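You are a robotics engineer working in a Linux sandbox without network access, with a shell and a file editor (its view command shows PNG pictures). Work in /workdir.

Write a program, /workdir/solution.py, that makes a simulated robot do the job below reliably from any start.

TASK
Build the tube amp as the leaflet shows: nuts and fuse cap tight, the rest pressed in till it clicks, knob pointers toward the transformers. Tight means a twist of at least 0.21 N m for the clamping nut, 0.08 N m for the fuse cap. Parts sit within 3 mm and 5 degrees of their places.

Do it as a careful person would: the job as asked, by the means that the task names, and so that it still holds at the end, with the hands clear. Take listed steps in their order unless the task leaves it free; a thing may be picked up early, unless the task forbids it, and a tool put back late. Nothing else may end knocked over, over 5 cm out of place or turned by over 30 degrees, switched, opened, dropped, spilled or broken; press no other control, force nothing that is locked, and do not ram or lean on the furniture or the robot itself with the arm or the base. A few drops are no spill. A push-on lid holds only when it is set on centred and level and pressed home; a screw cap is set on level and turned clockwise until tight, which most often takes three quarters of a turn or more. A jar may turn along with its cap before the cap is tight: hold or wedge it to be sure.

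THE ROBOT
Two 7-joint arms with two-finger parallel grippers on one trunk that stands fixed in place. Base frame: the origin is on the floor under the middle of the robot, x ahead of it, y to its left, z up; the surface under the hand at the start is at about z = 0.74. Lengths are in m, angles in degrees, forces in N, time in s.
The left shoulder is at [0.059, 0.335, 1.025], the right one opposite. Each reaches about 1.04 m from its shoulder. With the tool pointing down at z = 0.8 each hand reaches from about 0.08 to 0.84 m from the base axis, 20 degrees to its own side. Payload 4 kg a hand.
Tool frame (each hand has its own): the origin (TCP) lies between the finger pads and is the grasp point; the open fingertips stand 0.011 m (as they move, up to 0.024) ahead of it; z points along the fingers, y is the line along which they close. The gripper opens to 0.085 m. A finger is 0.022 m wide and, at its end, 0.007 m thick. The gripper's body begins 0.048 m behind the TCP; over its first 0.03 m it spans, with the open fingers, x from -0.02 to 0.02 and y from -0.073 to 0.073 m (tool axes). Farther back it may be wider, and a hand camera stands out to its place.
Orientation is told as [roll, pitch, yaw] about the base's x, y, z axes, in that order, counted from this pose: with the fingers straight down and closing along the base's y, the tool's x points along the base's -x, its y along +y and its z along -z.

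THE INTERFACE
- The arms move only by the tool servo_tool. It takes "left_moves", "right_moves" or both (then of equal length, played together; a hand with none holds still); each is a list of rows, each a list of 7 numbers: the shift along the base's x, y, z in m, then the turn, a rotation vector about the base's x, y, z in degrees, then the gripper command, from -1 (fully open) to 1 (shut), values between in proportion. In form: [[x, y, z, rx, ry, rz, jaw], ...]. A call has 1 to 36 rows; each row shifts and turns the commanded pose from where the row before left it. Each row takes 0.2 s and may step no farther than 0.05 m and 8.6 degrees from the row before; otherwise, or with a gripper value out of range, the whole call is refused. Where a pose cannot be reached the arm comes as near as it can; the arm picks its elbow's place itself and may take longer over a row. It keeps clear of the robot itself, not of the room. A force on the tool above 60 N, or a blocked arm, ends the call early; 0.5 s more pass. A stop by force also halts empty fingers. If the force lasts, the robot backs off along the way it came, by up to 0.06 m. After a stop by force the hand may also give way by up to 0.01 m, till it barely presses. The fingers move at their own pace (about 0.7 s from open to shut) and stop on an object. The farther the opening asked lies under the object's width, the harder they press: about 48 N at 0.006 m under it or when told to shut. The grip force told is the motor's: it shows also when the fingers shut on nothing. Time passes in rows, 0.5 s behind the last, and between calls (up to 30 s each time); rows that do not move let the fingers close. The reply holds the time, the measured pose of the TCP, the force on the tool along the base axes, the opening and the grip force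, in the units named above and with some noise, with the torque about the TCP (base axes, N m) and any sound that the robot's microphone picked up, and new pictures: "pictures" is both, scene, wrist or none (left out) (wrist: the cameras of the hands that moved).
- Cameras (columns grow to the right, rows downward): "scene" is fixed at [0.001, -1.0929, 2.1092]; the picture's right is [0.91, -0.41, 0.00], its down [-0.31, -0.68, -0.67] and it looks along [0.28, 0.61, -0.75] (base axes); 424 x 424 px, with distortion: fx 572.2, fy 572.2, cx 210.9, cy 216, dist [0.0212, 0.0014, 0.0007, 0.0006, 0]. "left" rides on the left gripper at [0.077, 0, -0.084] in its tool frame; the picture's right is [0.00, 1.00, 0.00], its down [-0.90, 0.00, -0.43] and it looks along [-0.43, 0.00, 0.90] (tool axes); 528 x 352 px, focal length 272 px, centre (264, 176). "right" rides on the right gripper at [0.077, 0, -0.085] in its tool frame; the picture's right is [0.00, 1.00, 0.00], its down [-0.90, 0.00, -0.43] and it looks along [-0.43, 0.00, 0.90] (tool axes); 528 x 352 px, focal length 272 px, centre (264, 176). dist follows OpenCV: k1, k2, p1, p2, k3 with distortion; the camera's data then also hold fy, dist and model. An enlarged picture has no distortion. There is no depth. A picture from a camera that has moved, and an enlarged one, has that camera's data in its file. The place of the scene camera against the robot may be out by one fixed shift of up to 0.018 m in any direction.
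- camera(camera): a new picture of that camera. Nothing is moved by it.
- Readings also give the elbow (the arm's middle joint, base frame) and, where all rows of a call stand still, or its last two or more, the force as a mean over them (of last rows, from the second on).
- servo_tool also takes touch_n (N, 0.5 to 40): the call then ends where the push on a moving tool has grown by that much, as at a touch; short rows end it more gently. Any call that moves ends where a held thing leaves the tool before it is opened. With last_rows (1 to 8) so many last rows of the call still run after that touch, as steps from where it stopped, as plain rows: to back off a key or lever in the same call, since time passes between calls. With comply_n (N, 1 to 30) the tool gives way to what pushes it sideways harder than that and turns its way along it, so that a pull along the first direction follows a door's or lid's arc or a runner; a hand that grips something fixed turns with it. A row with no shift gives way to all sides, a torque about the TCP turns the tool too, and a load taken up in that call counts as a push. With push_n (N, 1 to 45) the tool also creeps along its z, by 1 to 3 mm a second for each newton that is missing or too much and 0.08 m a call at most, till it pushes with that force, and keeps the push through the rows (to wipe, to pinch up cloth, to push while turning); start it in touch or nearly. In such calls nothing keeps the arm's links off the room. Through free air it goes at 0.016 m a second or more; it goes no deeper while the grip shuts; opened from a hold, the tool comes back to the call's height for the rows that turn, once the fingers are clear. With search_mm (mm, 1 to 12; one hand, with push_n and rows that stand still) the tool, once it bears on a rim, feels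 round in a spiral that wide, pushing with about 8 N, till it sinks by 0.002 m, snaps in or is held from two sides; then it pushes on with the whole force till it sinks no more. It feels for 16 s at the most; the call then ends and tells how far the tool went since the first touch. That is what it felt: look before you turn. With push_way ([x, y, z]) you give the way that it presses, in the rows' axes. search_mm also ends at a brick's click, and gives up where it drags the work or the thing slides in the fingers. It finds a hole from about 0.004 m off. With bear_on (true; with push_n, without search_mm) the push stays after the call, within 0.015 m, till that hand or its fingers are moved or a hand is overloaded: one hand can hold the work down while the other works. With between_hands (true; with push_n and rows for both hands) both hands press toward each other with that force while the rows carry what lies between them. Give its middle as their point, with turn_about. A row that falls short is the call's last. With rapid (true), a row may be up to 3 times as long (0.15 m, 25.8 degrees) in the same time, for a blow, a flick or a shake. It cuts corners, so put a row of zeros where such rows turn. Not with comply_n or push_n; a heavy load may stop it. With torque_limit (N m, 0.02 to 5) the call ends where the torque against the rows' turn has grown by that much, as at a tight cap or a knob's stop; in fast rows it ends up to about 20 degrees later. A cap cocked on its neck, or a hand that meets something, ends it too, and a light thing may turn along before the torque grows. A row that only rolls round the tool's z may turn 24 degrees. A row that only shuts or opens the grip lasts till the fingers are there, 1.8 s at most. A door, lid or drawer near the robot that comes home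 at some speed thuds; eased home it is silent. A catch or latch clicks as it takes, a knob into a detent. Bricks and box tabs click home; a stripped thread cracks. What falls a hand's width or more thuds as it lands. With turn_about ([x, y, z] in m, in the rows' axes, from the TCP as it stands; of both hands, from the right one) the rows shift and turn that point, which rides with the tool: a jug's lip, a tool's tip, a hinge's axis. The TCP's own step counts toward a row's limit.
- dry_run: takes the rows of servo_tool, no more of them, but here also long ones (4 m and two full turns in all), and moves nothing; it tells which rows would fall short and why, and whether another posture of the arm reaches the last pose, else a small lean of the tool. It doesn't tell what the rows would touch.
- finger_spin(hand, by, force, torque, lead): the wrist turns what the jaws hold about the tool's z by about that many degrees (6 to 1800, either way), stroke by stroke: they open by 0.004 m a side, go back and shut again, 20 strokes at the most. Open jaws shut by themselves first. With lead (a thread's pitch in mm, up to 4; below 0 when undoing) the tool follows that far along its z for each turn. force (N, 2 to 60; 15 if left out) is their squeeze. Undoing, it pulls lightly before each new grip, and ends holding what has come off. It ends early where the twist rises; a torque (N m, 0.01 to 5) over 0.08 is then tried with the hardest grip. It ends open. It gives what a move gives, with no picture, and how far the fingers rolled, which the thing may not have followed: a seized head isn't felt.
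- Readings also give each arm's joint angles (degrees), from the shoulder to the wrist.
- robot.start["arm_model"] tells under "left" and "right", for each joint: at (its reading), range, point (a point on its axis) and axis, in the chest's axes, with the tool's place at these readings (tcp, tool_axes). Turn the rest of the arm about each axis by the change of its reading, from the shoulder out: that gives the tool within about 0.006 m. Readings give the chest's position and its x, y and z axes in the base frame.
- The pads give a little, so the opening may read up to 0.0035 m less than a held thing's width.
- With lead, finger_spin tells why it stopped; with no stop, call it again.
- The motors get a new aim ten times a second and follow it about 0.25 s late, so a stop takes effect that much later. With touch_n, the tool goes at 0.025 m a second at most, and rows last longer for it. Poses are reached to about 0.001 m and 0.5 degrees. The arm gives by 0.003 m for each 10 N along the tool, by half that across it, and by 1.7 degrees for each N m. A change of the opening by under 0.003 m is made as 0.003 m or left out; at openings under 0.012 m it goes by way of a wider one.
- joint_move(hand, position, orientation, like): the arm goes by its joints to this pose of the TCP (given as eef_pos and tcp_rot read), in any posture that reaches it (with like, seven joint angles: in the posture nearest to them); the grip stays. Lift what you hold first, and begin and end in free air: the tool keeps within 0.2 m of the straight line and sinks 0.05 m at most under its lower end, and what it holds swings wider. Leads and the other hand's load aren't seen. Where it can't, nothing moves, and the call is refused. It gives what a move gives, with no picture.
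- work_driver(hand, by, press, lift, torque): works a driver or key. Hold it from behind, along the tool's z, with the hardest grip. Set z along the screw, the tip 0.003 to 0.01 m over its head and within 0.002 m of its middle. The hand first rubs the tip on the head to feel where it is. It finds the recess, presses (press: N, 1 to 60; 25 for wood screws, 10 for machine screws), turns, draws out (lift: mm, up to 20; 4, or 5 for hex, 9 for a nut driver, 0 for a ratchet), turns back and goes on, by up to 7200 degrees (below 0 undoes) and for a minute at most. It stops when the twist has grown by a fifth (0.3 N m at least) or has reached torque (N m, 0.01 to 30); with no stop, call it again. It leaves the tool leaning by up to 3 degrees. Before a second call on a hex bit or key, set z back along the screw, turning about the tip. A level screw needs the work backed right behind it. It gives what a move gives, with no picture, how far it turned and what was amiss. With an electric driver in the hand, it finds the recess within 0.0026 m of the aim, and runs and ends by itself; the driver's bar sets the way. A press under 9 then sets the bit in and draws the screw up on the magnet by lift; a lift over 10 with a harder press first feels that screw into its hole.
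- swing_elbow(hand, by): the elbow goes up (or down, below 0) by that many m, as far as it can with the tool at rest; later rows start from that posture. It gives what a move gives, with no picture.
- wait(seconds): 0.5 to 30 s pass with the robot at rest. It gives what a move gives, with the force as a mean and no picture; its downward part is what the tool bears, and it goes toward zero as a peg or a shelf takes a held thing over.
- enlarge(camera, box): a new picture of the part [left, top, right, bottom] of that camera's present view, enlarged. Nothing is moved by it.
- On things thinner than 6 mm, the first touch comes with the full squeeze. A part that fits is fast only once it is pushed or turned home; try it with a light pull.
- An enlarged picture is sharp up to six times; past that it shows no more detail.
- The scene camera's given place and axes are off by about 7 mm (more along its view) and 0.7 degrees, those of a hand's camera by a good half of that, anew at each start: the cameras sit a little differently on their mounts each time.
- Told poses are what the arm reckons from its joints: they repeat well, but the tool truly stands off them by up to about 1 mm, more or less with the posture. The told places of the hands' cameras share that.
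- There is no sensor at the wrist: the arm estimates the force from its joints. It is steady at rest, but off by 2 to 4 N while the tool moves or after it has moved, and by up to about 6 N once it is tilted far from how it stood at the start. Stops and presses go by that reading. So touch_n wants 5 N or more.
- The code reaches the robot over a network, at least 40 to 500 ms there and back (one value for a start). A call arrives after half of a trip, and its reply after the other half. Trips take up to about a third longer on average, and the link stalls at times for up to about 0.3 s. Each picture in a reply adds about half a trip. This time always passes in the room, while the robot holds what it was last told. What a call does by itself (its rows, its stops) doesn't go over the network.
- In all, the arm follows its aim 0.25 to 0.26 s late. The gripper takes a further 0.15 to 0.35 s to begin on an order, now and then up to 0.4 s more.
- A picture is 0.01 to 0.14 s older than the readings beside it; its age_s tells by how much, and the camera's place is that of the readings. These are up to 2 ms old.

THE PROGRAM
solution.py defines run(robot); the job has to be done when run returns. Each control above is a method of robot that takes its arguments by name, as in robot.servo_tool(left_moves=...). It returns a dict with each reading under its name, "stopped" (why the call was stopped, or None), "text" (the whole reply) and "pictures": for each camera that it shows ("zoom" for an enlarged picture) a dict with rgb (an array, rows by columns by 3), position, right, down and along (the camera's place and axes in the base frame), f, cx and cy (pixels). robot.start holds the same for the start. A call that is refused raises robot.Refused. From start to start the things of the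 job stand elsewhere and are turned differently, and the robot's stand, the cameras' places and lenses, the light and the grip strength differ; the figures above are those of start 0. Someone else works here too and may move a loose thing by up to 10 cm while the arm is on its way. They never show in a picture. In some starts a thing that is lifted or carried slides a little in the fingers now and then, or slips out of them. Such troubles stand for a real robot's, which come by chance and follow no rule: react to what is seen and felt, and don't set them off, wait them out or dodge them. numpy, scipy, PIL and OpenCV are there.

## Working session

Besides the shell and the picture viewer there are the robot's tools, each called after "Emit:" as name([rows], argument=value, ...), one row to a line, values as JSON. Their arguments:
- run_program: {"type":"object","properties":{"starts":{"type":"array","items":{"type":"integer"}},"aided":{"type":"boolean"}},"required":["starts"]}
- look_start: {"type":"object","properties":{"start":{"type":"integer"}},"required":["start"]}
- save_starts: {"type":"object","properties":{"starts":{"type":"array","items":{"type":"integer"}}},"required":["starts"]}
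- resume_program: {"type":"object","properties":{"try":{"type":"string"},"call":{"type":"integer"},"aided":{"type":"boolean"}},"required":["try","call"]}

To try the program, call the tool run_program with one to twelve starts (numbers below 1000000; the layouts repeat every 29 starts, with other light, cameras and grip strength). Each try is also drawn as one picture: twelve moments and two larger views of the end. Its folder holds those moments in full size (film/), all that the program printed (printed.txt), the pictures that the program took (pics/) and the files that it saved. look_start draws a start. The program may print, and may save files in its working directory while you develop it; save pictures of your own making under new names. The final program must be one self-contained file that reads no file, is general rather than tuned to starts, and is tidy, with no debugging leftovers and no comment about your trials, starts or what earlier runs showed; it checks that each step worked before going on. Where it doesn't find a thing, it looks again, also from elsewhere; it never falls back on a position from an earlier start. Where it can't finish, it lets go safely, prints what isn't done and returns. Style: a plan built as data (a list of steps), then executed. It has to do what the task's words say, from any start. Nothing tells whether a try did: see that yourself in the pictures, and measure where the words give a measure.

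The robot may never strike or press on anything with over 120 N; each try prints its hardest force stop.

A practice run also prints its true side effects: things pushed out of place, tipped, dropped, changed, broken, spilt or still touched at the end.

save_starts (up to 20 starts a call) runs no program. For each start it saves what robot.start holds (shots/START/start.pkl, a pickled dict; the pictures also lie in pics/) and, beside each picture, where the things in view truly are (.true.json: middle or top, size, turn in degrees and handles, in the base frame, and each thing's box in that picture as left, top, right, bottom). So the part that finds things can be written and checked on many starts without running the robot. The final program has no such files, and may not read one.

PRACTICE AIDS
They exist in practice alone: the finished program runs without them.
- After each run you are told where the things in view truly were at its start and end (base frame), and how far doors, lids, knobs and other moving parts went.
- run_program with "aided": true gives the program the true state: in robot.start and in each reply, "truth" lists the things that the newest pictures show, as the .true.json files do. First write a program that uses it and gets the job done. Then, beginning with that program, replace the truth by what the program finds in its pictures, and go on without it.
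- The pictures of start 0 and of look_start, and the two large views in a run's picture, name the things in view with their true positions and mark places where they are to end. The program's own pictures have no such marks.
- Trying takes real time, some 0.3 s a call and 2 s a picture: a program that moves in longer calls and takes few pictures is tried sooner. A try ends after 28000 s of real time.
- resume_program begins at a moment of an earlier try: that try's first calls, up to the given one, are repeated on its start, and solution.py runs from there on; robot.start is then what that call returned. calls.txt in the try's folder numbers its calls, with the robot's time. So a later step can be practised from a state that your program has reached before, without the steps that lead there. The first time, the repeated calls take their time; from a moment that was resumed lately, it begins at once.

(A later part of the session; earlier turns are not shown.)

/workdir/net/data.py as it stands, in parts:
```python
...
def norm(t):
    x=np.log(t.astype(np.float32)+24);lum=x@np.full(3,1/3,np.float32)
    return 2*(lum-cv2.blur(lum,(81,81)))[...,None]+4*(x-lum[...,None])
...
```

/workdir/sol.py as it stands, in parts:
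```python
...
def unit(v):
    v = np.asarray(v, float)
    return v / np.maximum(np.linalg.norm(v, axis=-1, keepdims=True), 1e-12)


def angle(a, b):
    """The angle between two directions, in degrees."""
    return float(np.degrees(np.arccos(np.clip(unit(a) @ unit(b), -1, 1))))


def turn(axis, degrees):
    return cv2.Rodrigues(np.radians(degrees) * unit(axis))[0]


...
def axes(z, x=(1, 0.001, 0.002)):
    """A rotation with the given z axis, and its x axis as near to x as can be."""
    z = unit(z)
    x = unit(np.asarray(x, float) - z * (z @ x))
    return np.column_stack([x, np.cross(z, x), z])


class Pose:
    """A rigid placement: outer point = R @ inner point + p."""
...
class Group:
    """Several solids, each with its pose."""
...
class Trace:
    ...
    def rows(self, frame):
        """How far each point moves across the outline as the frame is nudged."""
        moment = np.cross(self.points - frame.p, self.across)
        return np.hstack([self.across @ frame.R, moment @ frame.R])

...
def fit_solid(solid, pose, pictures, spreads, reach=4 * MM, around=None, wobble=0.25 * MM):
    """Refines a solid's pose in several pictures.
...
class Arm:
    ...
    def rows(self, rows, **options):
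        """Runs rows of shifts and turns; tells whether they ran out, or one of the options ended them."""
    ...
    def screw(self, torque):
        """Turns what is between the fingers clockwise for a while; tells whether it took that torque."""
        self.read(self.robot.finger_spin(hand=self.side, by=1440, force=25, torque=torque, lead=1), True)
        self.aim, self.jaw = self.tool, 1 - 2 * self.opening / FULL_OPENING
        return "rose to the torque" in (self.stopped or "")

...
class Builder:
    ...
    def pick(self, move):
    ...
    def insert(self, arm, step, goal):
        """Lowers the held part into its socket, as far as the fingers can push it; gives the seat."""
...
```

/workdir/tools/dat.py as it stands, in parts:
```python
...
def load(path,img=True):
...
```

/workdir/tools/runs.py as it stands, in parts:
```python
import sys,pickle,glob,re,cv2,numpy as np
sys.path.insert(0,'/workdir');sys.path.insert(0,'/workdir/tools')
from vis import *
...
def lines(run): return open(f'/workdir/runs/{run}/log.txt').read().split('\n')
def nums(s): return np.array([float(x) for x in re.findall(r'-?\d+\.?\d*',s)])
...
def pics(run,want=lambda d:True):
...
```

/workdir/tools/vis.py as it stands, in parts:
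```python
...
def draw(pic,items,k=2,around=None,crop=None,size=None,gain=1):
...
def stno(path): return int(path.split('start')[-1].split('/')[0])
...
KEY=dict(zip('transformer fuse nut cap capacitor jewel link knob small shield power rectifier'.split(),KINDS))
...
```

View /tmp/a.png

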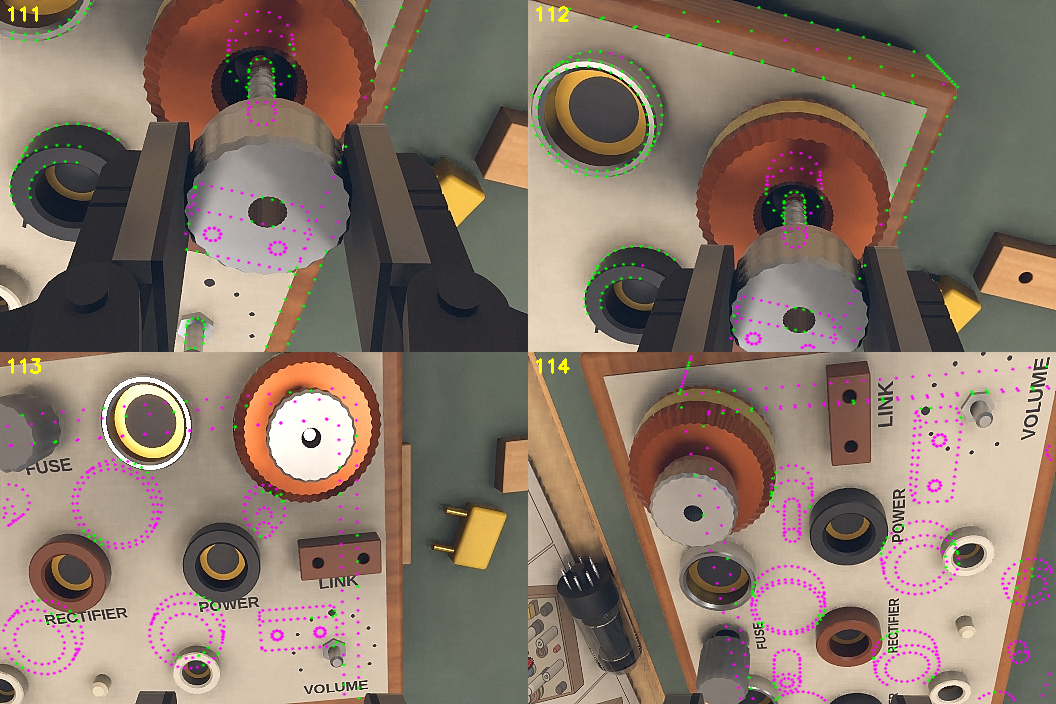

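```bash
cd /workdir; cat > solution.py <<'E'
import sys,os;sys.path.insert(0,"/workdir")
import numpy as np,sol
def run(robot):
    def tr(tag):
        r=robot.camera(camera='scene')
        print(tag,[(o.get('name'),o.get('middle'),o.get('turned',o.get('turn'))) for o in r['truth'] if 'nut' in str(o.get('name')) or 'transf' in str(o.get('name')) or 'chas' in str(o.get('name'))] or r['truth'][:1])
        robot.camera(camera='right')
    a=sol.Arm(robot,'right');a.jaw=-0.04
    print(a.tool.p,a.joints,robot.start['right_tcp_rot']);tr('385')
    for k in range(5):
        a.rows([[0,0,0,0,0,7]]*5);print(a.tool.p,a.joints,a.force);tr('turn')
    a.screw(.315);print(a.tool.p,a.joints,a.stopped);tr('387')
E
```

```text
(no output)
```

Emit:
resume_program(try="017_start39", call=385, aided=true)

```text
start 39: the program ran to its end; ended at 964 s after 20 calls; force stops 0; side effects: none; picture: runs/018_start39/film.png
truly, at the start (base frame, m): ring transformer middle [0.452, 0.251, 0.765], turned 110.0 degrees; ring transformer middle [0.321, -0.034, 0.761], turned 40.0 degrees; cartridge fuse middle [0.522, 0.163, 0.768], turned -85.0 degrees; clamping nut middle [0.337, 0.252, 0.76], turned 29.0 degrees; can capacitor middle [0.642, -0.354, 0.776], turned -85.0 degrees; power tube middle [0.747, 0.262, 0.754], turned 6.0 degrees; small tube middle [0.511, 0.286, 0.784], turned -85.0 degrees; tube shield middle [0.456, -0.34, 0.766], turned 36.0 degrees; pointer knob middle [0.38, -0.221, 0.762], turned 22.0 degrees; clamping nut middle [0.298, 0.139, 0.754], turned 88.0 degrees; can capacitor middle [0.389, -0.407, 0.766], turned -26.0 degrees; power tube middle [0.686, -0.013, 0.755], turned 4.0 degrees; small tube middle [0.645, 0.323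, 0.75], turned -17.0 degrees; tube shield middle [0.379, -0.126, 0.766], turned -95.0 degrees; pointer knob middle [0.334, -0.333, 0.754], turned 93.0 degrees; rectifier tube middle [0.591, 0.231, 0.802], turned -85.0 degrees
truly, at the end (base frame, m): ring transformer middle [0.583, -0.138, 0.813], turned 5.0 degrees; ring transformer middle [0.565, 0.071, 0.813], turned 143.0 degrees; clamping nut middle [0.583, -0.138, 0.835], turned -63.0 degrees; can capacitor middle [0.642, -0.354, 0.776], turned -85.0 degrees; power tube middle [0.747, 0.262, 0.754], turned 6.0 degrees; small tube middle [0.511, 0.286, 0.784], turned -85.0 degrees; tube shield middle [0.456, -0.34, 0.766], turned 36.0 degrees; pointer knob middle [0.38, -0.221, 0.762], turned 22.0 degrees; clamping nut middle [0.565, 0.071, 0.834], turned -61.0 degrees; can capacitor middle [0.389, -0.407, 0.766], turned -26.0 degrees; power tube middle [0.686, -0.013, 0.755], turned 4.0 degrees; small tube middle [0.645, 0.323, 0.75], turned -17.0 degrees; tube shield middle [0.379, -0.126, 0.766], turned -95.0 degrees; pointer knob middle [0.334, -0.333, 0.754], turned 93.0 degrees; rectifier tube middle [0.591, 0.231, 0.802], turned -85.0 degrees; fuse cap middle [0.584, -0.033, 0.824], turned -65.0 degrees
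[ 0.5823 -0.1383  0.8561] [  42.4   48.4   43.    79.9  -35.    65.1 -164.9] [0.7, -0.2, 9.4]
385 [('ring transformer', None, None), ('ring transformer', None, None), ('clamping nut', None, None), ('clamping nut', None, None)]
[ 0.5827 -0.1385  0.8562] [  38.2   46.6   34.6   78.9  -28.    63.3 -134.6] [-0.9  0.1 -0.6]
turn [('ring transformer', None, None), ('ring transformer', None, None), ('clamping nut', None, None), ('clamping nut', None, None)]
[ 0.5826 -0.1387  0.8557] [  34.    45.    26.    78.8  -21.    61.1 -104.8] [-0.6  0.5 -1.9]
turn [('ring transformer', None, None), ('ring transformer', None, None), ('clamping nut', None, None), ('clamping nut', None, None)]
[ 0.5824 -0.1382  0.8564] [ 29.5  44.1  17.3  78.2 -13.7  60.2 -75.1] [-1.2 -1.   0.7]
turn [('ring transformer', None, None), ('ring transformer', None, None), ('clamping nut', None, None), ('clamping nut', None, None)]
[ 0.5828 -0.1387  0.8556] [ 24.9  43.7   8.5  77.9  -6.4  59.3 -45.8] [-1.2  0.1 -1.5]
turn [('ring transformer', None, None), ('ring transformer', None, None), ('clamping nut', None, None), ('clamping nut', None, None)]
[ 0.5822 -0.1388  0.8554] [ 20.2  43.6  -0.3  78.1   1.   58.6 -16.4] [ 0.8  0.2 -0.5]
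turn [('ring transformer', None, None), ('ring transformer', None, None), ('clamping nut', None, None), ('clamping nut', None, None)]
[ 0.5822 -0.138   0.8537] [  43.2   49.1   43.8   79.3  -34.6   65.6 -170.2] None
387 [('ring transformer', None, None), ('ring transformer', None, None), ('clamping nut', None, None), ('clamping nut', None, None)]
```

```bash
cd /workdir; cat > solution.py <<'E'
import sys,os;sys.path.insert(0,"/workdir")
import numpy as np,sol
def run(robot):
    def tr(tag):
        r=robot.camera(camera='scene')
        print(tag,[{k:v for k,v in o.items() if 'box' not in k and 'size' not in k} for o in r['truth'] if 'nut' in str(o.get('name'))])
        robot.camera(camera='right')
    a=sol.Arm(robot,'right');a.jaw=-0.04
    print(a.tool.p,a.joints,robot.start['right_tcp_rot']);tr('386')
    a.screw(.315);print(a.tool.p,a.joints,a.stopped);tr('387')
E
```

```text
(no output)
```

Emit:
resume_program(try="017_start39", call=386, aided=true)

```text
start 39: the program crashed; ended at 901 s after 3 calls; force stops 1, the hardest at 153 N; side effects: ta chassis is still touched; picture: runs/019_start39/film.png
truly, at the start (base frame, m): ring transformer middle [0.452, 0.251, 0.765], turned 110.0 degrees; ring transformer middle [0.321, -0.034, 0.761], turned 40.0 degrees; cartridge fuse middle [0.522, 0.163, 0.768], turned -85.0 degrees; clamping nut middle [0.337, 0.252, 0.76], turned 29.0 degrees; can capacitor middle [0.642, -0.354, 0.776], turned -85.0 degrees; power tube middle [0.747, 0.262, 0.754], turned 6.0 degrees; small tube middle [0.511, 0.286, 0.784], turned -85.0 degrees; tube shield middle [0.456, -0.34, 0.766], turned 36.0 degrees; pointer knob middle [0.38, -0.221, 0.762], turned 22.0 degrees; clamping nut middle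 [0.298, 0.139, 0.754], turned 88.0 degrees; can capacitor middle [0.389, -0.407, 0.766], turned -26.0 degrees; power tube middle [0.686, -0.013, 0.755], turned 4.0 degrees; small tube middle [0.645, 0.323, 0.75], turned -17.0 degrees; tube shield middle [0.379, -0.126, 0.766], turned -95.0 degrees; pointer knob middle [0.334, -0.333, 0.754], turned 93.0 degrees; rectifier tube middle [0.591, 0.231, 0.802], turned -85.0 degrees
truly, at the end (base frame, m): ring transformer middle [0.582, -0.138, 0.813], turned -18.0 degrees; clamping nut middle [0.583, -0.138, 0.837], turned 120.0 degrees; can capacitor middle [0.642, -0.354, 0.776], turned -85.0 degrees; power tube middle [0.747, 0.262, 0.754], turned 6.0 degrees; small tube middle [0.511, 0.286, 0.784], turned -85.0 degrees; tube shield middle [0.456, -0.34, 0.766], turned 36.0 degrees; pointer knob middle [0.38, -0.221, 0.762], turned 22.0 degrees; can capacitor middle [0.389, -0.407, 0.766], turned -26.0 degrees; power tube middle [0.686, -0.013, 0.755], turned 4.0 degrees; tube shield middle [0.379, -0.126, 0.766], turned -95.0 degrees; pointer knob middle [0.334, -0.333, 0.754], turned 93.0 degrees; rectifier tube middle [0.591, 0.231, 0.802], turned -85.0 degrees; fuse cap middle [0.584, -0.033, 0.824], turned -65.0 degrees; lamp jewel middle [0.598, -0.312, 0.76], turned -80.0 degrees; bridging link middle [0.527, -0.224, 0.758], turned -13.0 degrees; amplifier chassis middle [0.524, -0.038, 0.795], turned -85.0 degrees
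[ 0.5823 -0.1377  0.8553] [  54.4   82.5  107.1   80.5  -85.5  107.9 -175.1] [0.4, -0.2, -23.0]
386 [{'name': 'clamping nut', 'centre': [0.583, -0.138, 0.837], 'yaw': 120.0, 'tilt': 0, 'foot_top_z': [0.829, 0.845]}]
Traceback (most recent call last):
  File "solution.py", line 10, in run
    a.screw(.315);print(a.tool.p,a.joints,a.stopped);tr('387')
    ~~~~~~~^^^^^^
  File "/workdir/sol.py", line 859, in screw
    self.read(self.robot.finger_spin(hand=self.side, by=1440, force=25, torque=torque, lead=1), True)
    ~~~~~~~~~^^^^^^^^^^^^^^^^^^^^^^^^^^^^^^^^^^^^^^^^^^^^^^^^^^^^^^^^^^^^^^^^^^^^^^^^^^^^^^^^^^^^^^^^
  File "/workdir/sol.py", line 769, in read
    raise Trouble(self.stopped)
sol.Trouble: the force on the tool passed its limit at 153 N (the readings are from after the stop); the commanded pose is now the measured one
```

```bash
cd /workdir; rm -rf runs/017_start39/pics; awk '/=== step 8/,/=== step 10/' runs/017_start35/log.txt | grep -v "joint\|wait\|^  File\|^    " | cut -c1-175 | sed 's/stopped in row . (.* hand): the force.*/TOUCH/' | head -130
```

```text
=== step 8 lamp jewel call 528 t 1396 cpu 121 pic142 real 3835
#529 t1398 servo r n8 [ 1.7 -0.5 71.1] j0.16  -> [ 698.1 -142.2  939.3] w36.4 F [ 0. -1. -2.]  
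  inspect pic143 lamp jewel [-231.  -129.1  -53.1] tilt 90 az 1 sup 0.77 sure 7.7 n2
  move lamp jewel right lean 90 cost 23.9 stage open 28 goal [-145.   65.  -40.] up 0 cpu 129
#537 t1418 servo r n1 [0. 0. 0.] j0.35  -> [ 401.1 -164.8  845.9] w28.3 F [ 1. -0.  0.]  
#539 t1419 servo r n4 [  0.6  -0.  -39.9] j0.35  -> [ 401.8 -165.2  806. ] w28.3 F [ 0.  0. -1.]  
#540 t1422 servo r n5 [  0.1   0.  -40. ] j0.35 {'touch_n': 10} -> [ 401.7 -164.8  765.6] w28.3 F [ 0.  0. -1.]  
#541 t1424 servo r n1 [0. 0. 0.] j1.00  -> [ 401.7 -164.8  765.6] w15.7 F [ 0.  0. -1.]  
#543 t1426 servo r n3 [ 0.  0. 20.] j1.00  -> [ 401.9 -164.7  785.7] w15.7 F [ 0.  0. -0.]  
#544 t1428 servo r n3 [ 0.  0. 50.] j1.00  -> [ 402.  -165.   835.6] w15.7 F [ 0. -0. -1.]  
  load pic145 True [0.25, 0.22, 0.59, 0.43] 40 [ 0. -0. -0.] [ 0. -0. -0.]
#548 t1439 servo r n6 [  0.   0. -58.] j1.00  -> [497.2  28.4 790.3] w15.7 F [ 0. -0. -1.]  
#549 t1441 servo r n6 [  0.3  -0.4 -13. ] j1.00 {'touch_n': 7} -> [497.5  27.4 777.5] w15.7 F [-0. -0.  0.]  
#550 t1442 servo r n1 [0. 0. 0.] j0.43  -> [497.5  27.4 777.4] w24.9 F [ 0. -1. -0.]  
#552 t1445 servo r n7 [ 0.  0. 60.] j0.43  -> [498.   27.4 837.9] w24.9 F [-0. -1.  0.]  
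  inspect pic147 lamp jewel [-142.5   63.4  -40.7] tilt 14 az -32 sup 0.45 sure 7.4 n2
  move lamp jewel right lean 0 cost 3.3 seat open 28 goal [-60.   0.   8.] up 1 cpu 130
#560 t1456 servo r n1 [0. 0. 0.] j0.35  -> [515.1  17.4 858. ] w27.7 F [-1.  0.  0.]  
#562 t1458 servo r n4 [-10.1   5.8 -38.2] j0.35  -> [504.6  23.8 819.7] w27.7 F [ 0. -1.  0.]  
#563 t1460 servo r n6 [ -7.9   4.6 -38.9] j0.35 {'touch_n': 10} -> [496.8  27.9 781.3] w27.7 F [ 0. -0. -2.]  
#564 t1462 servo r n1 [0. 0. 0.] j1.00  -> [496.9  28.  781.4] w16.0 F [ 0. -1. -1.]  
#566 t1464 servo r n3 [ 0.  0. 20.] j1.00  -> [496.8  27.9 801.4] w16.0 F [-0.  0.  0.]  
#567 t1466 servo r n3 [ 0.  0. 50.] j1.00  -> [497.2  27.9 851.6] w16.0 F [ 1. -1. -2.]  
#569 t1471 servo r n8 [  0.    0.  -45.8] j1.00  -> [577.  -30.5 852. ] w16.0 F [ 1. -2. -0.]  
  load pic149 True [0.57, 0.54, 0.42, 0.33] 40 [-3.3 -0.  -1.5] [0.  1.2 0. ]
  chassis 0.60 [-0.32  0.1   0.01]
#572 t1474 servo r n7 [ -3.7  -0.1 -13.7] j1.00  -> [573.5 -30.5 839. ] w16.0 F [-0.  0.  2.]  
  home [573.5 -30.8 828.6]
#573 t1475 servo r n6 [ -0.   -0.3 -13.2] j1.00 {'touch_n': 7} -> [573.3 -30.6 838.9] w16.0 F [0. 0. 0.]  ['TOUCH
#574 t1477 servo r n5 [-2.3 -1.4 -8.1] j1.00  -> [573.3 -30.6 839. ] w16.0 F [ 2.  1. 10.]  
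#575 t1478 servo r n4 [2.3 1.4 8.2] j1.00  -> [573.4 -30.5 838.9] w16.0 F [0. 1. 0.]  
#576 t1489 servo r n5 [0. 0. 0.] j1.00 {'push_n': 10, 'search_mm': 4, 'push_way': [0, 0, -1]} -> [565.5 -21.9 832.9] w16.0 F [ 0. -0.  0.]  ['the right tool went since the fir
#577 t1490 servo r n2 [0. 0. 0.] j1.00  -> [565.6 -21.9 832.9] w16.0 F [ 0. -0.  0.]  
#578 t1491 servo r n1 [0. 0. 0.] j0.42  -> [565.6 -21.9 832.9] w24.9 F [ 1. -0.  0.]  
#580 t1494 servo r n7 [-1.3 -0.1 60. ] j0.42  -> [564.4 -21.5 893.3] w24.9 F [ 0.  1. -1.]  
  seen pic152 [3.6 1.6 1.7] tilt 0.0 spin -0.1 sup 0.19
  seen pic153 [ 4.  -1.2  5.9] tilt 7.1 spin -0.0 sup 0.13
  seen pic154 [ 3.8 -0.4  6.6] tilt 9.9 spin 0.1 sup 0.14
The lamp jewel: it does not stand in its place.
  inspect pic158 lamp jewel [-70.7   9.2   7.2] tilt 109 az -175 sup 0.58 sure 3.9 n3
  move lamp jewel right lean 60 cost 26.7 stage open 28 goal [-145.   65.  -40.] up 0 cpu 133
#605 t1541 servo r n1 [0. 0. 0.] j0.35  -> [497.6 -29.5 880.5] w28.0 F [ 1.  1. -0.]  
#607 t1543 servo r n5 [ 21.6   2.2 -34.2] j0.35  -> [519.  -27.7 846.4] w28.0 F [1. 1. 1.]  
#608 t1546 servo r n6 [ 34.3   4.2 -20.2] j0.35 {'touch_n': 10} -> [553.2 -23.8 826.6] w28.0 F [ 3.  0. -1.]  
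#609 t1547 servo r n1 [0. 0. 0.] j1.00  -> [553.2 -23.8 826.7] w15.7 F [ 3.  0. -1.]  
#611 t1550 servo r n3 [ 0.  0. 20.] j1.00  -> [553.5 -23.7 846.8] w15.7 F [ 1.  1. -1.]  
#612 t1551 servo r n3 [ 0.  0. 50.] j1.00  -> [552.9 -23.6 897.1] w15.7 F [ 1.  0. -2.]  
  load pic160 True [0.7, 0.69, 0.67, 0.64] 40 [-2.5 -0.  -0.4] [-0. -2. -0.]
#616 t1559 servo r n6 [ -1.1   0.7 -59.5] j1.00  -> [487.7  33.9 793. ] w15.7 F [ 1. -0.  2.]  
#617 t1561 servo r n6 [ -0.1  -0.1 -13. ] j1.00 {'touch_n': 7} -> [487.5  33.7 780.6] w15.7 F [ 2. -0.  2.]  
#618 t1562 servo r n1 [0. 0. 0.] j0.43  -> [487.4  33.6 779.5] w24.4 F [2. 0. 0.]  
#620 t1565 servo r n7 [-24.4  14.1  53. ] j0.43  -> [462.7  47.6 834. ] w24.4 F [0. 2. 0.]  
  inspect pic162 lamp jewel [-144.6   66.9  -36.4] tilt 4 az -17 sup 0.55 sure 7.8 n2
  move lamp jewel right lean 0 cost 2.0 seat open 28 goal [-60.   0.   8.] up 1 cpu 134
#628 t1580 servo r n1 [0. 0. 0.] j0.35  -> [497.8  31.9 861.1] w27.7 F [-0.  0.  0.]  
#630 t1582 servo r n5 [  1.    0.9 -41.3] j0.35  -> [498.6  32.8 820.5] w27.7 F [ 0. -1. -1.]  
#631 t1584 servo r n5 [ -4.9   0.6 -39.7] j0.35 {'touch_n': 10} -> [493.5  32.7 780.7] w27.7 F [-0. -0.  2.]  
#632 t1586 servo r n1 [0. 0. 0.] j1.00  -> [493.5  32.7 780.7] w15.7 F [-0. -0.  2.]  
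#634 t1588 servo r n3 [ 0.  0. 20.] j1.00  -> [493.7  33.3 800.7] w15.7 F [ 1. -0. -1.]  
#635 t1589 servo r n3 [ 0.  0. 50.] j1.00  -> [493.4  33.2 850.4] w15.7 F [-1. -2. -0.]  
#637 t1595 servo r n8 [  0.    0.  -45.8] j1.00  -> [577.5 -30.8 848.8] w15.7 F [ 0. -1. -0.]  
  load pic164 True [0.33, 0.34, 0.28, 0.42] 40 [ 5.  -0.   0.4] [0.  1.1 0. ]
  chassis 0.70 [-0.45 -0.06  0.03]
#640 t1598 servo r n7 [ -1.5   4.3 -11.6] j1.00  -> [575.2 -26.6 837.8] w15.7 F [ 0. -1.  2.]  
  home [575.7 -26.3 826.7]
#641 t1599 servo r n6 [  0.5   0.3 -13.2] j1.00 {'touch_n': 7} -> [575.1 -26.7 837.8] w15.7 F [0. 0. 1.]  ['TOUCH
#642 t1601 servo r n5 [-2.4 -1.4 -8.3] j1.00  -> [574.9 -26.8 837.8] w15.7 F [ 0. -1. 11.]  
#643 t1602 servo r n4 [2.4 1.4 8.3] j1.00  -> [575.1 -26.7 837.8] w15.7 F [1. 0. 0.]  
#644 t1620 servo r n5 [0. 0. 0.] j1.00 {'push_n': 10, 'search_mm': 4, 'push_way': [0, 0, -1]} -> [561.6 -29.3 832.5] w15.7 F [ 0. -3.  8.]  ['the right tool went since the fir
#645 t1621 servo r n5 [ 1.8 -2.1  4.9] j1.00  -> [561.3 -29.  832.8] w15.7 F [2. 1. 3.]  
#646 t1622 servo r n2 [0. 0. 0.] j1.00  -> [561.3 -29.  832.8] w15.7 F [2. 1. 3.]  
#647 t1624 servo r n6 [14.5  2.9 16.2] j1.00  -> [574.9 -26.8 847.2] w15.7 F [ 1. -1.  0.]  
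  load pic166 True [0.31, 0.29, 0.6, 0.52] 40 [-0.  0.  0.] [0. 0. 0.]
  chassis 0.71 [-0.56 -0.28  0.02]
#650 t1627 servo r n7 [ -0.2  -0.4 -12.1] j1.00  -> [574.7 -26.9 837.1] w15.7 F [0. 0. 4.]  
  home [575.6 -26.6 826.7]
#651 t1629 servo r n6 [  0.9   0.3 -13.2] j1.00 {'touch_n': 7} -> [574.6 -27.  837.1] w15.7 F [ 1. -2.  1.]  ['TOUCH
#652 t1630 servo r n5 [-2.4 -1.4 -8.3] j1.00  -> [574.7 -27.1 837.1] w15.7 F [ 2. -1. 11.]  
#653 t1632 servo r n4 [2.4 1.4 8.3] j1.00  -> [574.6 -27.  837.1] w15.7 F [ 0. -2.  0.]  
#654 t1640 servo r n5 [0. 0. 0.] j1.00 {'push_n': 10, 'search_mm': 4, 'push_way': [0, 0, -1]} -> [577.6 -26.5 836.3] w15.7 F [-0.  0.  1.]  ['the right tool went since the fir
#655 t1641 servo r n2 [0. 0. 0.] j1.00  -> [576.9 -27.3 836.4] w15.7 F [ 0. -1. -0.]  
The lamp jewel: it does not go into its place.
#657 t1644 servo r n8 [-0.6 -0.7 70.1] j1.00  -> [576.3 -27.5 907. ] w15.7 F [-0. -0.  0.]  
  load pic168 True [0.31, 0.31, 0.61, 0.52] 40 [ 0.  0. -0.] [-0. -0. -0.]
#661 t1650 servo r n6 [  0.   0. -58.] j1.00  -> [487.7  35.9 790.9] w15.7 F [ 0. -2. -0.]  
#662 t1652 servo r n6 [  0.4   0.2 -13. ] j1.00 {'touch_n': 7} -> [488.6  36.3 779.3] w15.7 F [-0. -2.  4.]  
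#663 t1653 servo r n1 [0. 0. 0.] j0.43  -> [488.3  36.1 777.5] w24.4 F [ 0. -1.  0.]  
#665 t1656 servo r n7 [ 0.6 -0.9 60. ] j0.43  -> [489.   36.  837.9] w24.4 F [ 1. -0. -0.]  
  inspect pic170 lamp jewel [-143.5   65.7  -39.6] tilt 16 az -90 sup 0.54 sure 6.4 n2
  move lamp jewel right lean 0 cost 3.5 seat open 28 goal [-60.   0.   8.] up 1 cpu 136
#673 t1667 servo r n1 [0. 0. 0.] j0.35  -> [493.    4.9 858.7] w27.7 F [ 1. -1. -1.]  
#675 t1669 servo r n5 [ -1.3  11.  -38.5] j0.35  -> [491.4  15.7 820.1] w27.7 F [ 0. -2. -1.]  
#676 t1672 servo r n6 [  0.2  10.9 -38.5] j0.35 {'touch_n': 10} -> [491.9  26.7 782.1] w27.7 F [-0. -0. -0.]  
#677 t1673 servo r n1 [0. 0. 0.] j1.00  -> [491.9  26.7 782.2] w18.8 F [-0. -0. -0.]  
#679 t1675 servo r n1 [0. 0. 0.] j0.35  -> [491.9  26.7 782.2] w27.7 F [-0. -1. -0.]  
#680 t1678 servo r n9 [ -0.4 -21.9  76.9] j0.35  -> [492.3   5.3 858.7] w27.7 F [ 0. -0. -2.]  
The lamp jewel: the fingers did not close on it.
  inspect pic173 lamp jewel [-143.5   65.2  -38.9] tilt 20 az -166 sup 0.50 sure 6.2 n2
  move lamp jewel right lean 0 cost 3.6 seat open 28 goal [-60.   0.   8.] up 1 cpu 137
#688 t1688 servo r n1 [0. 0. 0.] j0.35  -> [458.2  22.7 856.1] w27.7 F [ 0. -0. -0.]  
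#690 t1690 servo r n5 [ 11.4   7.  -39. ] j0.35  -> [469.9  30.2 817.3] w27.7 F [-1. -1. -1.]  
#691 t1692 servo r n6 [ 14.2   2.1 -37.3] j0.35 {'touch_n': 10} -> [484.   31.9 779.8] w27.7 F [ 2. -0. -1.]  
#692 t1694 servo r n1 [0. 0. 0.] j1.00  -> [483.9  31.9 779.9] w19.3 F [ 2. -0. -1.]  
#694 t1696 servo r n1 [0. 0. 0.] j0.35  -> [483.9  31.9 779.9] w27.7 F [ 2. -0. -1.]  
#695 t1698 servo r n8 [-28.5  -4.2  74.6] j0.35  -> [454.9  27.3 854.8] w27.7 F [2. 2. 0.]  
The lamp jewel: the fingers did not close on it.
  inspect pic176 lamp jewel [-143.9   65.8  -39.7] tilt 19 az -149 sup 0.56 sure 5.6 n2
  move lamp jewel right lean 0 cost 4.9 seat open 28 goal [-60.   0.   8.] up 1 cpu 138
#703 t1713 servo r n1 [0. 0. 0.] j0.35  -> [464.2  15.6 857.1] w27.7 F [ 2.  1. -1.]  
#705 t1715 servo r n5 [ 10.5   7.4 -38. ] j0.35  -> [474.2  23.1 818.9] w27.7 F [2. 0. 0.]  
#706 t1718 servo r n5 [ 11.    6.4 -37.9] j0.35 {'touch_n': 10} -> [485.5  29.6 781.1] w27.7 F [ 1. -0. -2.]  
#707 t1719 servo r n1 [0. 0. 0.] j1.00  -> [485.6  29.6 781.2] w17.9 F [ 1. -0. -2.]  
#709 t1721 servo r n3 [ 0.  0. 20.] j1.00  -> [485.2  29.4 801.6] w17.9 F [ 1. -1. -2.]  
#710 t1722 servo r n3 [ 0.  0. 50.] j1.00  -> [485.4  29.2 851.3] w17.9 F [ 0. -1. -1.]  
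#712 t1728 servo r n8 [  0.    0.  -45.8] j1.00  -> [577.1 -30.9 852.7] w17.9 F [-0. -1.  0.]  
  load pic178 True [0.3, 0.3, 0.21, 0.25] 40 [ 0.9 -0.2 -4.6] [0.  0.6 0. ]
  chassis 0.67 [-0.3  -0.16 -0.03]
#715 t1731 servo r n8 [ -0.3  -1.  -16.8] j1.00  -> [576.7 -31.4 839.3] w17.9 F [-3. -2.  8.]  
  home [577.  -31.5 825.2]
#716 t1732 servo r n6 [  0.3  -0.1 -13.2] j1.00 {'touch_n': 7} -> [576.8 -31.5 839.3] w17.9 F [-0. -0.  1.]  ['TOUCH
#717 t1734 servo r n5 [-2.2 -1.4 -8.1] j1.00  -> [576.8 -31.4 839.2] w17.9 F [ 0. -0. 11.]  
#718 t1735 servo r n4 [2.2 1.4 8. ] j1.00  -> [576.9 -31.4 839.3] w17.9 F [-1. -0.  1.]  
#719 t1754 servo r n5 [0. 0. 0.] j1.00 {'push_n': 10, 'search_mm': 4, 'push_way': [0, 0, -1]} -> [580.6 -21.4 828.6] w16.0 F [ 1. -1. -0.]  ['the right tool went since the fir
#720 t1755 servo r n2 [0. 0. 0.] j1.00  -> [581.  -21.3 828.6] w16.0 F [ 1. -2. -0.]  
#721 t1756 servo r n1 [0. 0. 0.] j0.38  -> [580.9 -21.3 828.6] w26.0 F [ 0. -2. -1.]  
#723 t1760 servo r n7 [ 0.1  0.3 60. ] j0.38  -> [580.9 -21.8 889.4] w26.0 F [ 1. -0. -1.]  
  seen pic181 [-4.6 -3.3  2.8] tilt 0.0 spin 0.0 sup 0.07
  seen pic182 [ 4.7 -0.   6.3] tilt 4.5 spin -0.0 sup 0.18
  seen pic183 [2.2 2.9 0.9] tilt 0.0 spin 0.1 sup 0.22
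The lamp jewel: it does not stand in its place.
```

```bash
cd /workdir; cat > tools/crop.py <<'E'
"""crop.py run pics radius_mm [KIND]: crops round each picture's target; with KIND draws the loose part as known at the next picture"""
import sys;sys.path.insert(0,'/workdir/tools')
from runs import *
run=sys.argv[1];I=[int(x) for x in sys.argv[2].split(',')];r=float(sys.argv[3])*MM
P=pics(run,lambda d:d['i'] in I)
ims=[cv2.putText(draw(p,[],crop=(p.target,r),size=240),str(p.i),(5,20),0,.6,(0,255,255),2) for p in P]
ims+=[0*ims[0]]*(-len(ims)%5)
cv2.imwrite('/tmp/a.png',np.vstack([np.hstack(ims[k:k+5]) for k in range(0,len(ims),5)]))
E
python3 tools/crop.py 017_start35 142,143,144,145,146,147,148,149,157,158,159,160,161,162,163,164,169,170,171,178 18; awk '/^#723 /,/=== step 10/' runs/017_start35/log.txt | grep -v "^#\|^  File\|^    " | cut -c1-175
```

```text
  seen pic181 [-4.6 -3.3  2.8] tilt 0.0 spin 0.0 sup 0.07
  seen pic182 [ 4.7 -0.   6.3] tilt 4.5 spin -0.0 sup 0.18
  seen pic183 [2.2 2.9 0.9] tilt 0.0 spin 0.1 sup 0.22
The lamp jewel: it does not stand in its place.
  inspect pic187 lamp jewel [-51.6  12.4   7.3] tilt 6 az -150 sup 0.56 sure 2.8 n3
  move lamp jewel right lean 0 cost 6.2 seat open 28 goal [-60.   0.   8.] up 1 cpu 141
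  load pic189 True [0.33, 0.35, 0.35, 0.33] 40 [ 0.  0. -0.] [-0.  0. -0.]
  chassis 0.68 [-0.43  0.   -0.  ]
  home [577.3 -30.8 830.3]
  seen pic192 [5.  0.1 6.2] tilt 0.0 spin 0.0 sup 0.15
  seen pic193 [ 2.8 -2.6  0.3] tilt 0.0 spin -0.1 sup 0.19
  seen pic194 [ 3.7 -2.1  0.8] tilt 8.5 spin -0.0 sup 0.11
The lamp jewel: it does not stand in its place.
  inspect pic196 lamp jewel [-75.1  -5.4   7.4] tilt 60 az -120 sup 0.57 sure 5.1 n2
  move lamp jewel right lean 45 cost 12.8 stage open 28 goal [-145. -115.  -40.] up 1 cpu 144
  load pic198 True [0.23, 0.47, 0.46, 0.4] 40 [-0.  0.  0.] [ 0. -0. -0.]
  inspect pic200 lamp jewel [-148.6 -106.8  -40.4] tilt 0 az 135 sup 0.78 sure 9.7 n2
  move lamp jewel right lean 0 cost 2.4 seat open 28 goal [-60.   0.   8.] up 1 cpu 146
  load pic202 True [0.31, 0.3, 0.64, 0.56] 40 [0. 0. 0.] [0. 0. 0.]
  chassis 0.69 [-0.31  0.1   0.03]
  home [577.3 -30.8 826.2]
  seen pic205 [-0.1 -0.5  0.7] tilt 0.0 spin 0.0 sup 0.81
  top lamp jewel [577.2 -30.7 840.6]
=== step 9 bridging link call 839 t 1952 cpu 147 pic206 real 5512
  inspect pic207 bridging link [   6.6 -174.4  -42.1] tilt 87 az -8 sup 0.64 sure 6.6 n2
  inspect pic209 bridging link [   6.8 -174.3  -42.3] tilt 87 az -9 sup 0.66 sure 7.1 n2
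  move None
Traceback (most recent call last):
sol.Trouble: the bridging link could not be mounted

FAILED 9 bridging link
=== step 10 pointer knob call 852 t 1972 cpu 148 pic210 real 5549
```

View /tmp/a.png

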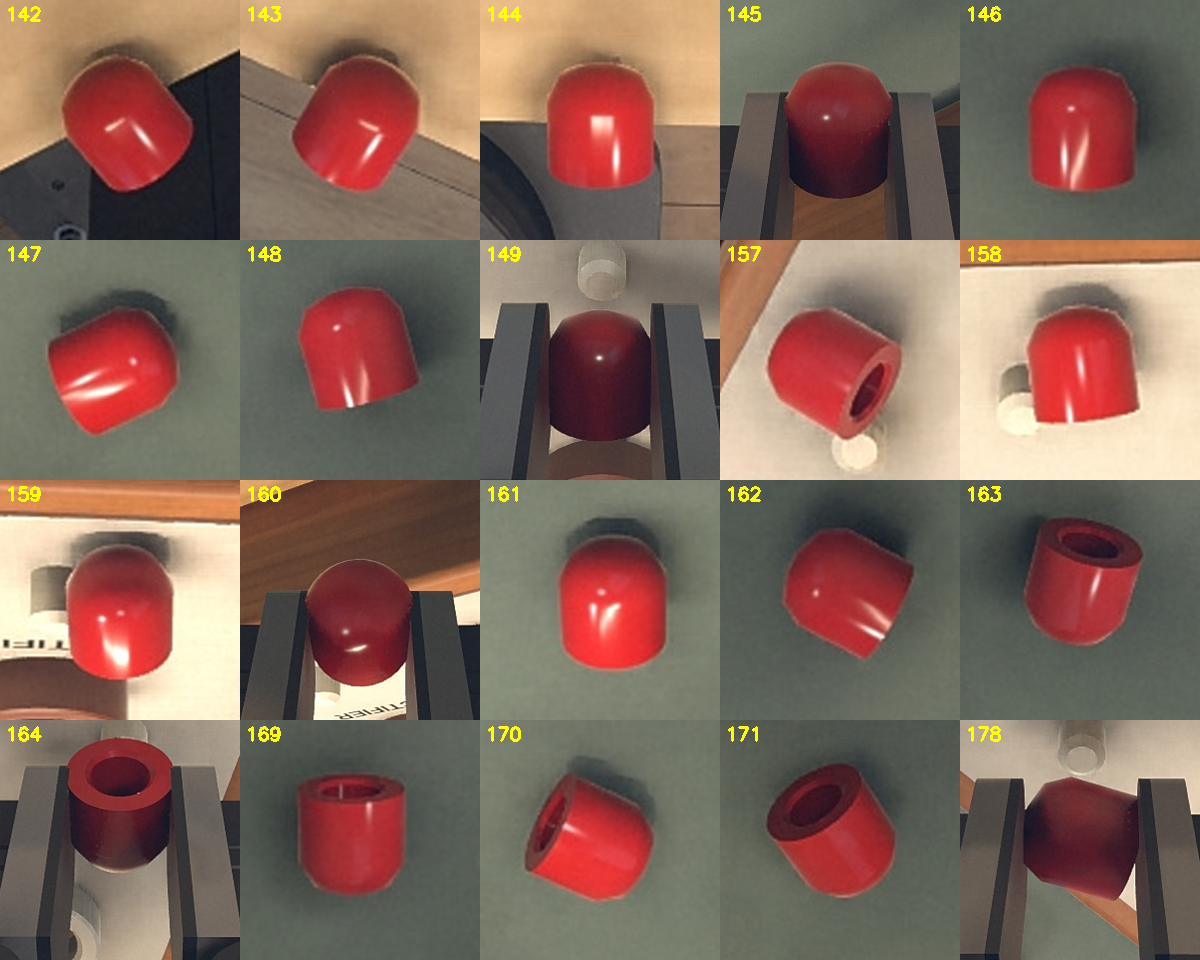

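```bash
cd /workdir; cat > tools/ori.py <<'E'
import sys;sys.path.insert(0,'/workdir/tools')
from runs import *
L={stno(k)%29:v for k,v in pickle.load(open('/workdir/labels.pkl','rb')).items()}
n=60;k=np.arange(n);zz=1-(2*k+1)/n;DIRS=np.vstack([[Z,-Z],np.column_stack([np.sqrt(1-zz**2)*np.cos(k*2.39996),np.sqrt(1-zz**2)*np.sin(k*2.39996),zz])])
def events(run,upto=10**9):
    ev=[(int(m[1]),m[2],nums(m[3]),nums(m[4])) for l in lines(run) if (m:=re.match(r'  inspect pic(\d+) ([a-z ]+) \[(.*)\](.*)',l))]
    P={p.i:p for p in pics(run,lambda d:d['by']=='inspect' and d['i']<=upto)}
    for i,name,pos,(tilt,az,sup,sure,nv) in ev:
        if i>upto: break
        V=[P[i]]
        while V[0].i-1 in P and len(V)<4 and np.linalg.norm(P[V[0].i-1].target-P[i].target)<.03: V.insert(0,P[V[0].i-1])
        f=P[i].frame;kind=[k for k in KINDS if k.name==name][0]
        pose=f@Pose(pos*MM,turn(Z,az)@turn(Y,tilt))
        ar=Group([(CHASSIS,f),(FITTINGS,f)]+[(o.kind.body,o.pose) for o in P[i].mounted+P[i].loose if .015<np.linalg.norm(o.pose.p-pose.p)<.15])
        T=[o['pose'] for o in L[stno(run)%29] if KEY[o['k']] is kind and np.linalg.norm(o['pose'].p-pose.p)<.005]
        yield i,kind,pose,V,ar,T[0] if T else None,sure
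if __name__=='__main__':
  for run in sys.argv[1:]:
    for i,kind,pose,V,ar,T,sure in events(run,400):
        if kind in(FUSE,LINK): continue
        t=time.time();shape=KNOB.body if kind is KNOB else kind.look
        def go(g):
            f=fit_solid(shape,g,V,[3,3,3,9,9,.01],5*MM,ar);return fit_solid(shape,f.pose,V,[1,1,1,3,3,.01],2*MM,ar)
        f0=go(pose);F=[go(Pose(pose.p,axes(d))) for d in [*DIRS,-pose.z]]
        fl=max([f for f in F if angle(f.pose.z,f0.pose.z)>160] or [F[-1]],key=lambda f:f.support);ot=max([f for f in F if 6<angle(f.pose.z,f0.pose.z)<=160],key=lambda f:f.support)
        d=lambda f:f'{f.support:.2f}/{f.points} t{angle(f.pose.z,Z):.0f}'
        if max(fl.support,ot.support)>f0.support-.03 and (kind is not TRANSFORMER or ot.support>f0.support-.03) or T and 4<angle(T.z,pose.z)<176:
            print(run[-2:],i,kind.name.split()[-1],f'err {angle(T.z,pose.z):.0f}>{angle(T.z,f0.pose.z):.0f}' if T else '','sure',sure,'|',d(f0),'| flip',d(fl),'| other',d(ot),f'a{angle(ot.pose.z,f0.pose.z):.0f} {time.time()-t:.1f}s',flush=True)
E
export OMP_NUM_THREADS=1 OPENBLAS_NUM_THREADS=1; (timeout 570 python3 tools/ori.py 017_start35 017_start32 017_start43 > /tmp/m1.txt 2>&1 & timeout 570 python3 tools/ori.py 017_start39 017_start45 017_start49 > /tmp/m2.txt 2>&1; wait); cat /tmp/m1.txt /tmp/m2.txt
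```

```text
35 115 nut  sure 3.8 | 0.36/423 t90 | flip 0.54/417 t90 | other 0.37/363 t82 a11 3.0s
35 119 nut  sure 9.3 | 0.44/414 t9 | flip 0.54/470 t178 | other 0.43/474 t163 a154 3.2s
35 126 nut  sure 2.7 | 0.60/795 t7 | flip 0.73/939 t179 | other 0.60/790 t7 a13 7.1s
35 147 jewel  sure 7.4 | 0.49/144 t8 | flip 0.40/257 t173 | other 0.72/143 t92 a100 1.9s
35 162 jewel  sure 7.8 | 0.55/139 t2 | flip 0.43/259 t177 | other 0.74/138 t90 a92 1.9s
35 170 jewel  sure 6.4 | 0.55/127 t12 | flip 0.40/258 t174 | other 0.67/236 t90 a102 1.9s
35 173 jewel  sure 6.2 | 0.55/150 t27 | flip 0.37/238 t161 | other 0.71/186 t90 a71 1.9s
35 176 jewel  sure 5.6 | 0.55/126 t19 | flip 0.36/242 t167 | other 0.71/185 t90 a92 1.9s
35 187 jewel  sure 2.8 | 0.61/227 t13 | flip 0.40/444 t171 | other 0.75/389 t91 a85 3.7s
35 196 jewel  sure 5.1 | 0.60/126 t69 | flip 0.42/235 t93 | other 0.75/136 t89 a23 2.1s
32 112 capacitor err 0>0 sure 9.5 | 0.51/320 t90 | flip 0.48/316 t90 | other 0.38/310 t82 a9 2.6s
32 141 knob err 2>2 sure 8.3 | 0.55/322 t30 | flip 0.52/301 t151 | other 0.44/313 t37 a8 2.6s
32 158 shield err 1>1 sure 8.9 | 0.44/275 t90 | flip 0.41/266 t90 | other 0.29/260 t67 a24 2.3s
39 109 nut err 1>0 sure 8.7 | 0.51/384 t0 | flip 0.44/467 t178 | other 0.51/385 t6 a6 3.3s
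39 362 capacitor  sure 11.9 | 0.52/308 t90 | flip 0.49/278 t90 | other 0.33/350 t80 a11 2.4s
39 370 capacitor  sure 11.9 | 0.51/309 t90 | flip 0.48/279 t90 | other 0.29/348 t73 a19 2.4s
49 181 shield err 0>0 sure 9.5 | 0.60/273 t89 | flip 0.58/269 t91 | other 0.34/266 t106 a17 2.2s
49 186 shield err 2>1 sure 10.1 | 0.60/300 t104 | flip 0.58/249 t76 | other 0.39/230 t82 a25 2.2s
49 195 tube err 6>7 sure 8.8 | 0.59/437 t96 | flip 0.35/447 t82 | other 0.34/408 t97 a11 3.9s
49 209 tube err 6>6 sure 8.9 | 0.50/484 t87 | flip 0.26/527 t111 | other 0.34/488 t95 a8 3.8s
49 212 tube err 6>6 sure 10.4 | 0.48/517 t87 | flip 0.25/548 t97 | other 0.28/515 t92 a9 4.1s
```

```bash
cd /workdir; ls runs/007_start0 runs/010_start22; ls runs/010_start22/pics | wc -l; ls runs/010_start22/pics | sed -n 60,66p; cat runs/010_start22/pics/$(ls runs/010_start22/pics | grep zoom.*json | sed -n 20p); python3 - <<'E'
import sys;sys.path.insert(0,'/workdir/tools')
from runs import *
L=pickle.load(open('/workdir/labels.pkl','rb'));print(list(L)[:2])
for k in KEY: print(k,np.histogram([angle(o['pose'].z,Z) for v in L.values() for o in v if o['k']==k],[0,4,45,80,100,135,176,181])[0])
E
```

```text
runs/007_start0:
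calls.txt
film.png
printed.txt
solution.py

runs/010_start22:
calls.txt
film.png
printed.txt
solution.py
0
['runs/007_start0/data.pkl', 'runs/007_start1/data.pkl']
transformer [50 10  0  0  0  0  0]
fuse [30  0  0  0  0  0  0]
nut [41 10  1  8  0  0  0]
cap [28  0  0  2  0  0  0]
capacitor [ 2  0  0 55  3  0  0]
jewel [28  0  0  1  0  0  1]
link [ 0  0  1 26  1  0  2]
knob [48  4  0  8  0  0  0]
small [13  0  1 45  1  0  0]
shield [ 0  0  0 59  1  0  0]
power [17  0  1 40  2  0  0]
rectifier [15  0  0 15  0  0  0]ls: cannot access 'runs/010_start22/pics': No such file or directory
ls: cannot access 'runs/010_start22/pics': No such file or directory
ls: cannot access 'runs/010_start22/pics': No such file or directory
cat: runs/010_start22/pics/: No such file or directory
```

```bash
cd /workdir; cat > tools/ori2.py <<'E'
from ori import *
DIRS=unit([d for d in itertools.product((-1,0,1),repeat=3) if any(d)])
out=[]
for run in sys.argv[2:]:
    P=pics(run,lambda d:d['i']<260 and d['target'] is not None and d['load'] is None)
    for o in L[stno(run)%29]:
        kind,T=KEY[o['k']],o['pose']
        if kind in(FUSE,LINK,TRANSFORMER,POWER_TUBE,RECTIFIER,SMALL_TUBE): continue
        f=P[-1].frame;ar=Group([(CHASSIS,f),(FITTINGS,f)]+[(KEY[q['k']].body,q['pose']) for q in L[stno(run)%29] if .015<np.linalg.norm(q['pose'].p-T.p)<.1])
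        V=[p for p in P if np.linalg.norm(p.target-T.p)<.006][:2]
        if len(V)<2 or V[1].i!=V[0].i+1: V=pick([p for p in P if 24<p.i<68],T.p,ar,2);tag='s'
        else: tag='i'
        if len(V)<2: continue
        shape=KNOB.body if kind is KNOB else kind.look
        def go(g):
            f=fit_solid(shape,g,V,[3,3,3,9,9,.01],5*MM,ar);return fit_solid(shape,f.pose,V,[1,1,1,3,3,.01],2*MM,ar)
        F=[go(T)]+[go(Pose(T.p,axes(T.R@d))) for d in DIRS]
        out.append((run,o['k'],tag,V[0].i,angle(T.z,Z),[(angle(f.pose.z,T.z),f.support,f.points) for f in F]))
pickle.dump(out,open(sys.argv[1],'wb'))
E
export OMP_NUM_THREADS=1 OPENBLAS_NUM_THREADS=1; cd tools; (timeout 570 python3 ori2.py /tmp/o1.pkl 017_start35 017_start32 017_start43 015_start4 015_start5 016_start1 & timeout 570 python3 ori2.py /tmp/o2.pkl 017_start45 017_start49 015_start8 015_start25 017_start39; wait); python3 - <<'E'
import pickle,numpy as np,collections
D=pickle.load(open('/tmp/o1.pkl','rb'))+pickle.load(open('/tmp/o2.pkl','rb'));R=collections.defaultdict(list)
for run,k,tag,i,t,F in D:
    F=np.array(F);ok=F[:,0]<8;bad=F[:,0]>20;m=[]
    for b in(None,.5):
        s=F[:,1] if b is None else (F[:,1]-b*F[:,1].max())*F[:,2]/F[F[:,1].argmax(),2]
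        m.append(s[ok].max()-s[bad].max())
    R[k,'up' if t<45 else 'ly'].append((round(m[0]*100),round(m[1]*100),tag,round(F[ok,1].max()*100)))
for k in sorted(R): print(k,len(R[k]),' '.join(f'{a}/{b}{t}{s}' for a,b,t,s in sorted(R[k])[:14]))
E
```

```text
('cap', 'up') 11 20/19i60 20/21s59 21/20i58 22/22i48 23/22i51 24/22i68 24/23i57 24/23i58 26/25i61 27/27i60 29/28i69
('capacitor', 'ly') 20 3/5i50 4/4i51 4/4i58 4/4i66 4/5s58 4/7s71 5/5s57 5/8i61 5/8i68 5/10i66 5/10i67 6/4i51 6/5i62 6/5i64
('capacitor', 'up') 2 9/14i59 13/19s73
('jewel', 'ly') 1 21/22i77
('jewel', 'up') 10 13/14s78 14/9i74 15/7s69 17/11i65 18/12i70 19/17i69 19/19i71 21/15i69 22/14i75 23/20i76
('knob', 'ly') 3 15/15s78 18/19s74 20/20i71
('knob', 'up') 19 2/4i54 6/8i63 6/9i74 8/7i63 8/11i71 9/11i68 9/11i69 9/11s74 9/12i76 10/12i62 10/12i64 10/12i72 11/13i65 11/13s73
('nut', 'ly') 4 12/13i44 15/15s60 17/18i54 19/19i61
('nut', 'up') 18 6/2i51 6/2i51 10/5i64 10/7i59 10/8i50 11/6i74 11/7i61 12/8i67 12/10i58 13/10i57 13/10i65 13/11i58 13/11s60 14/11i59
('shield', 'ly') 22 -3/-2i20 0/5s57 0/5s67 1/-2i49 1/1s56 1/5i57 2/2s57 2/4s63 3/-2i48 3/3i46 3/7i60 4/-2i61 4/3i60 4/4i64
```

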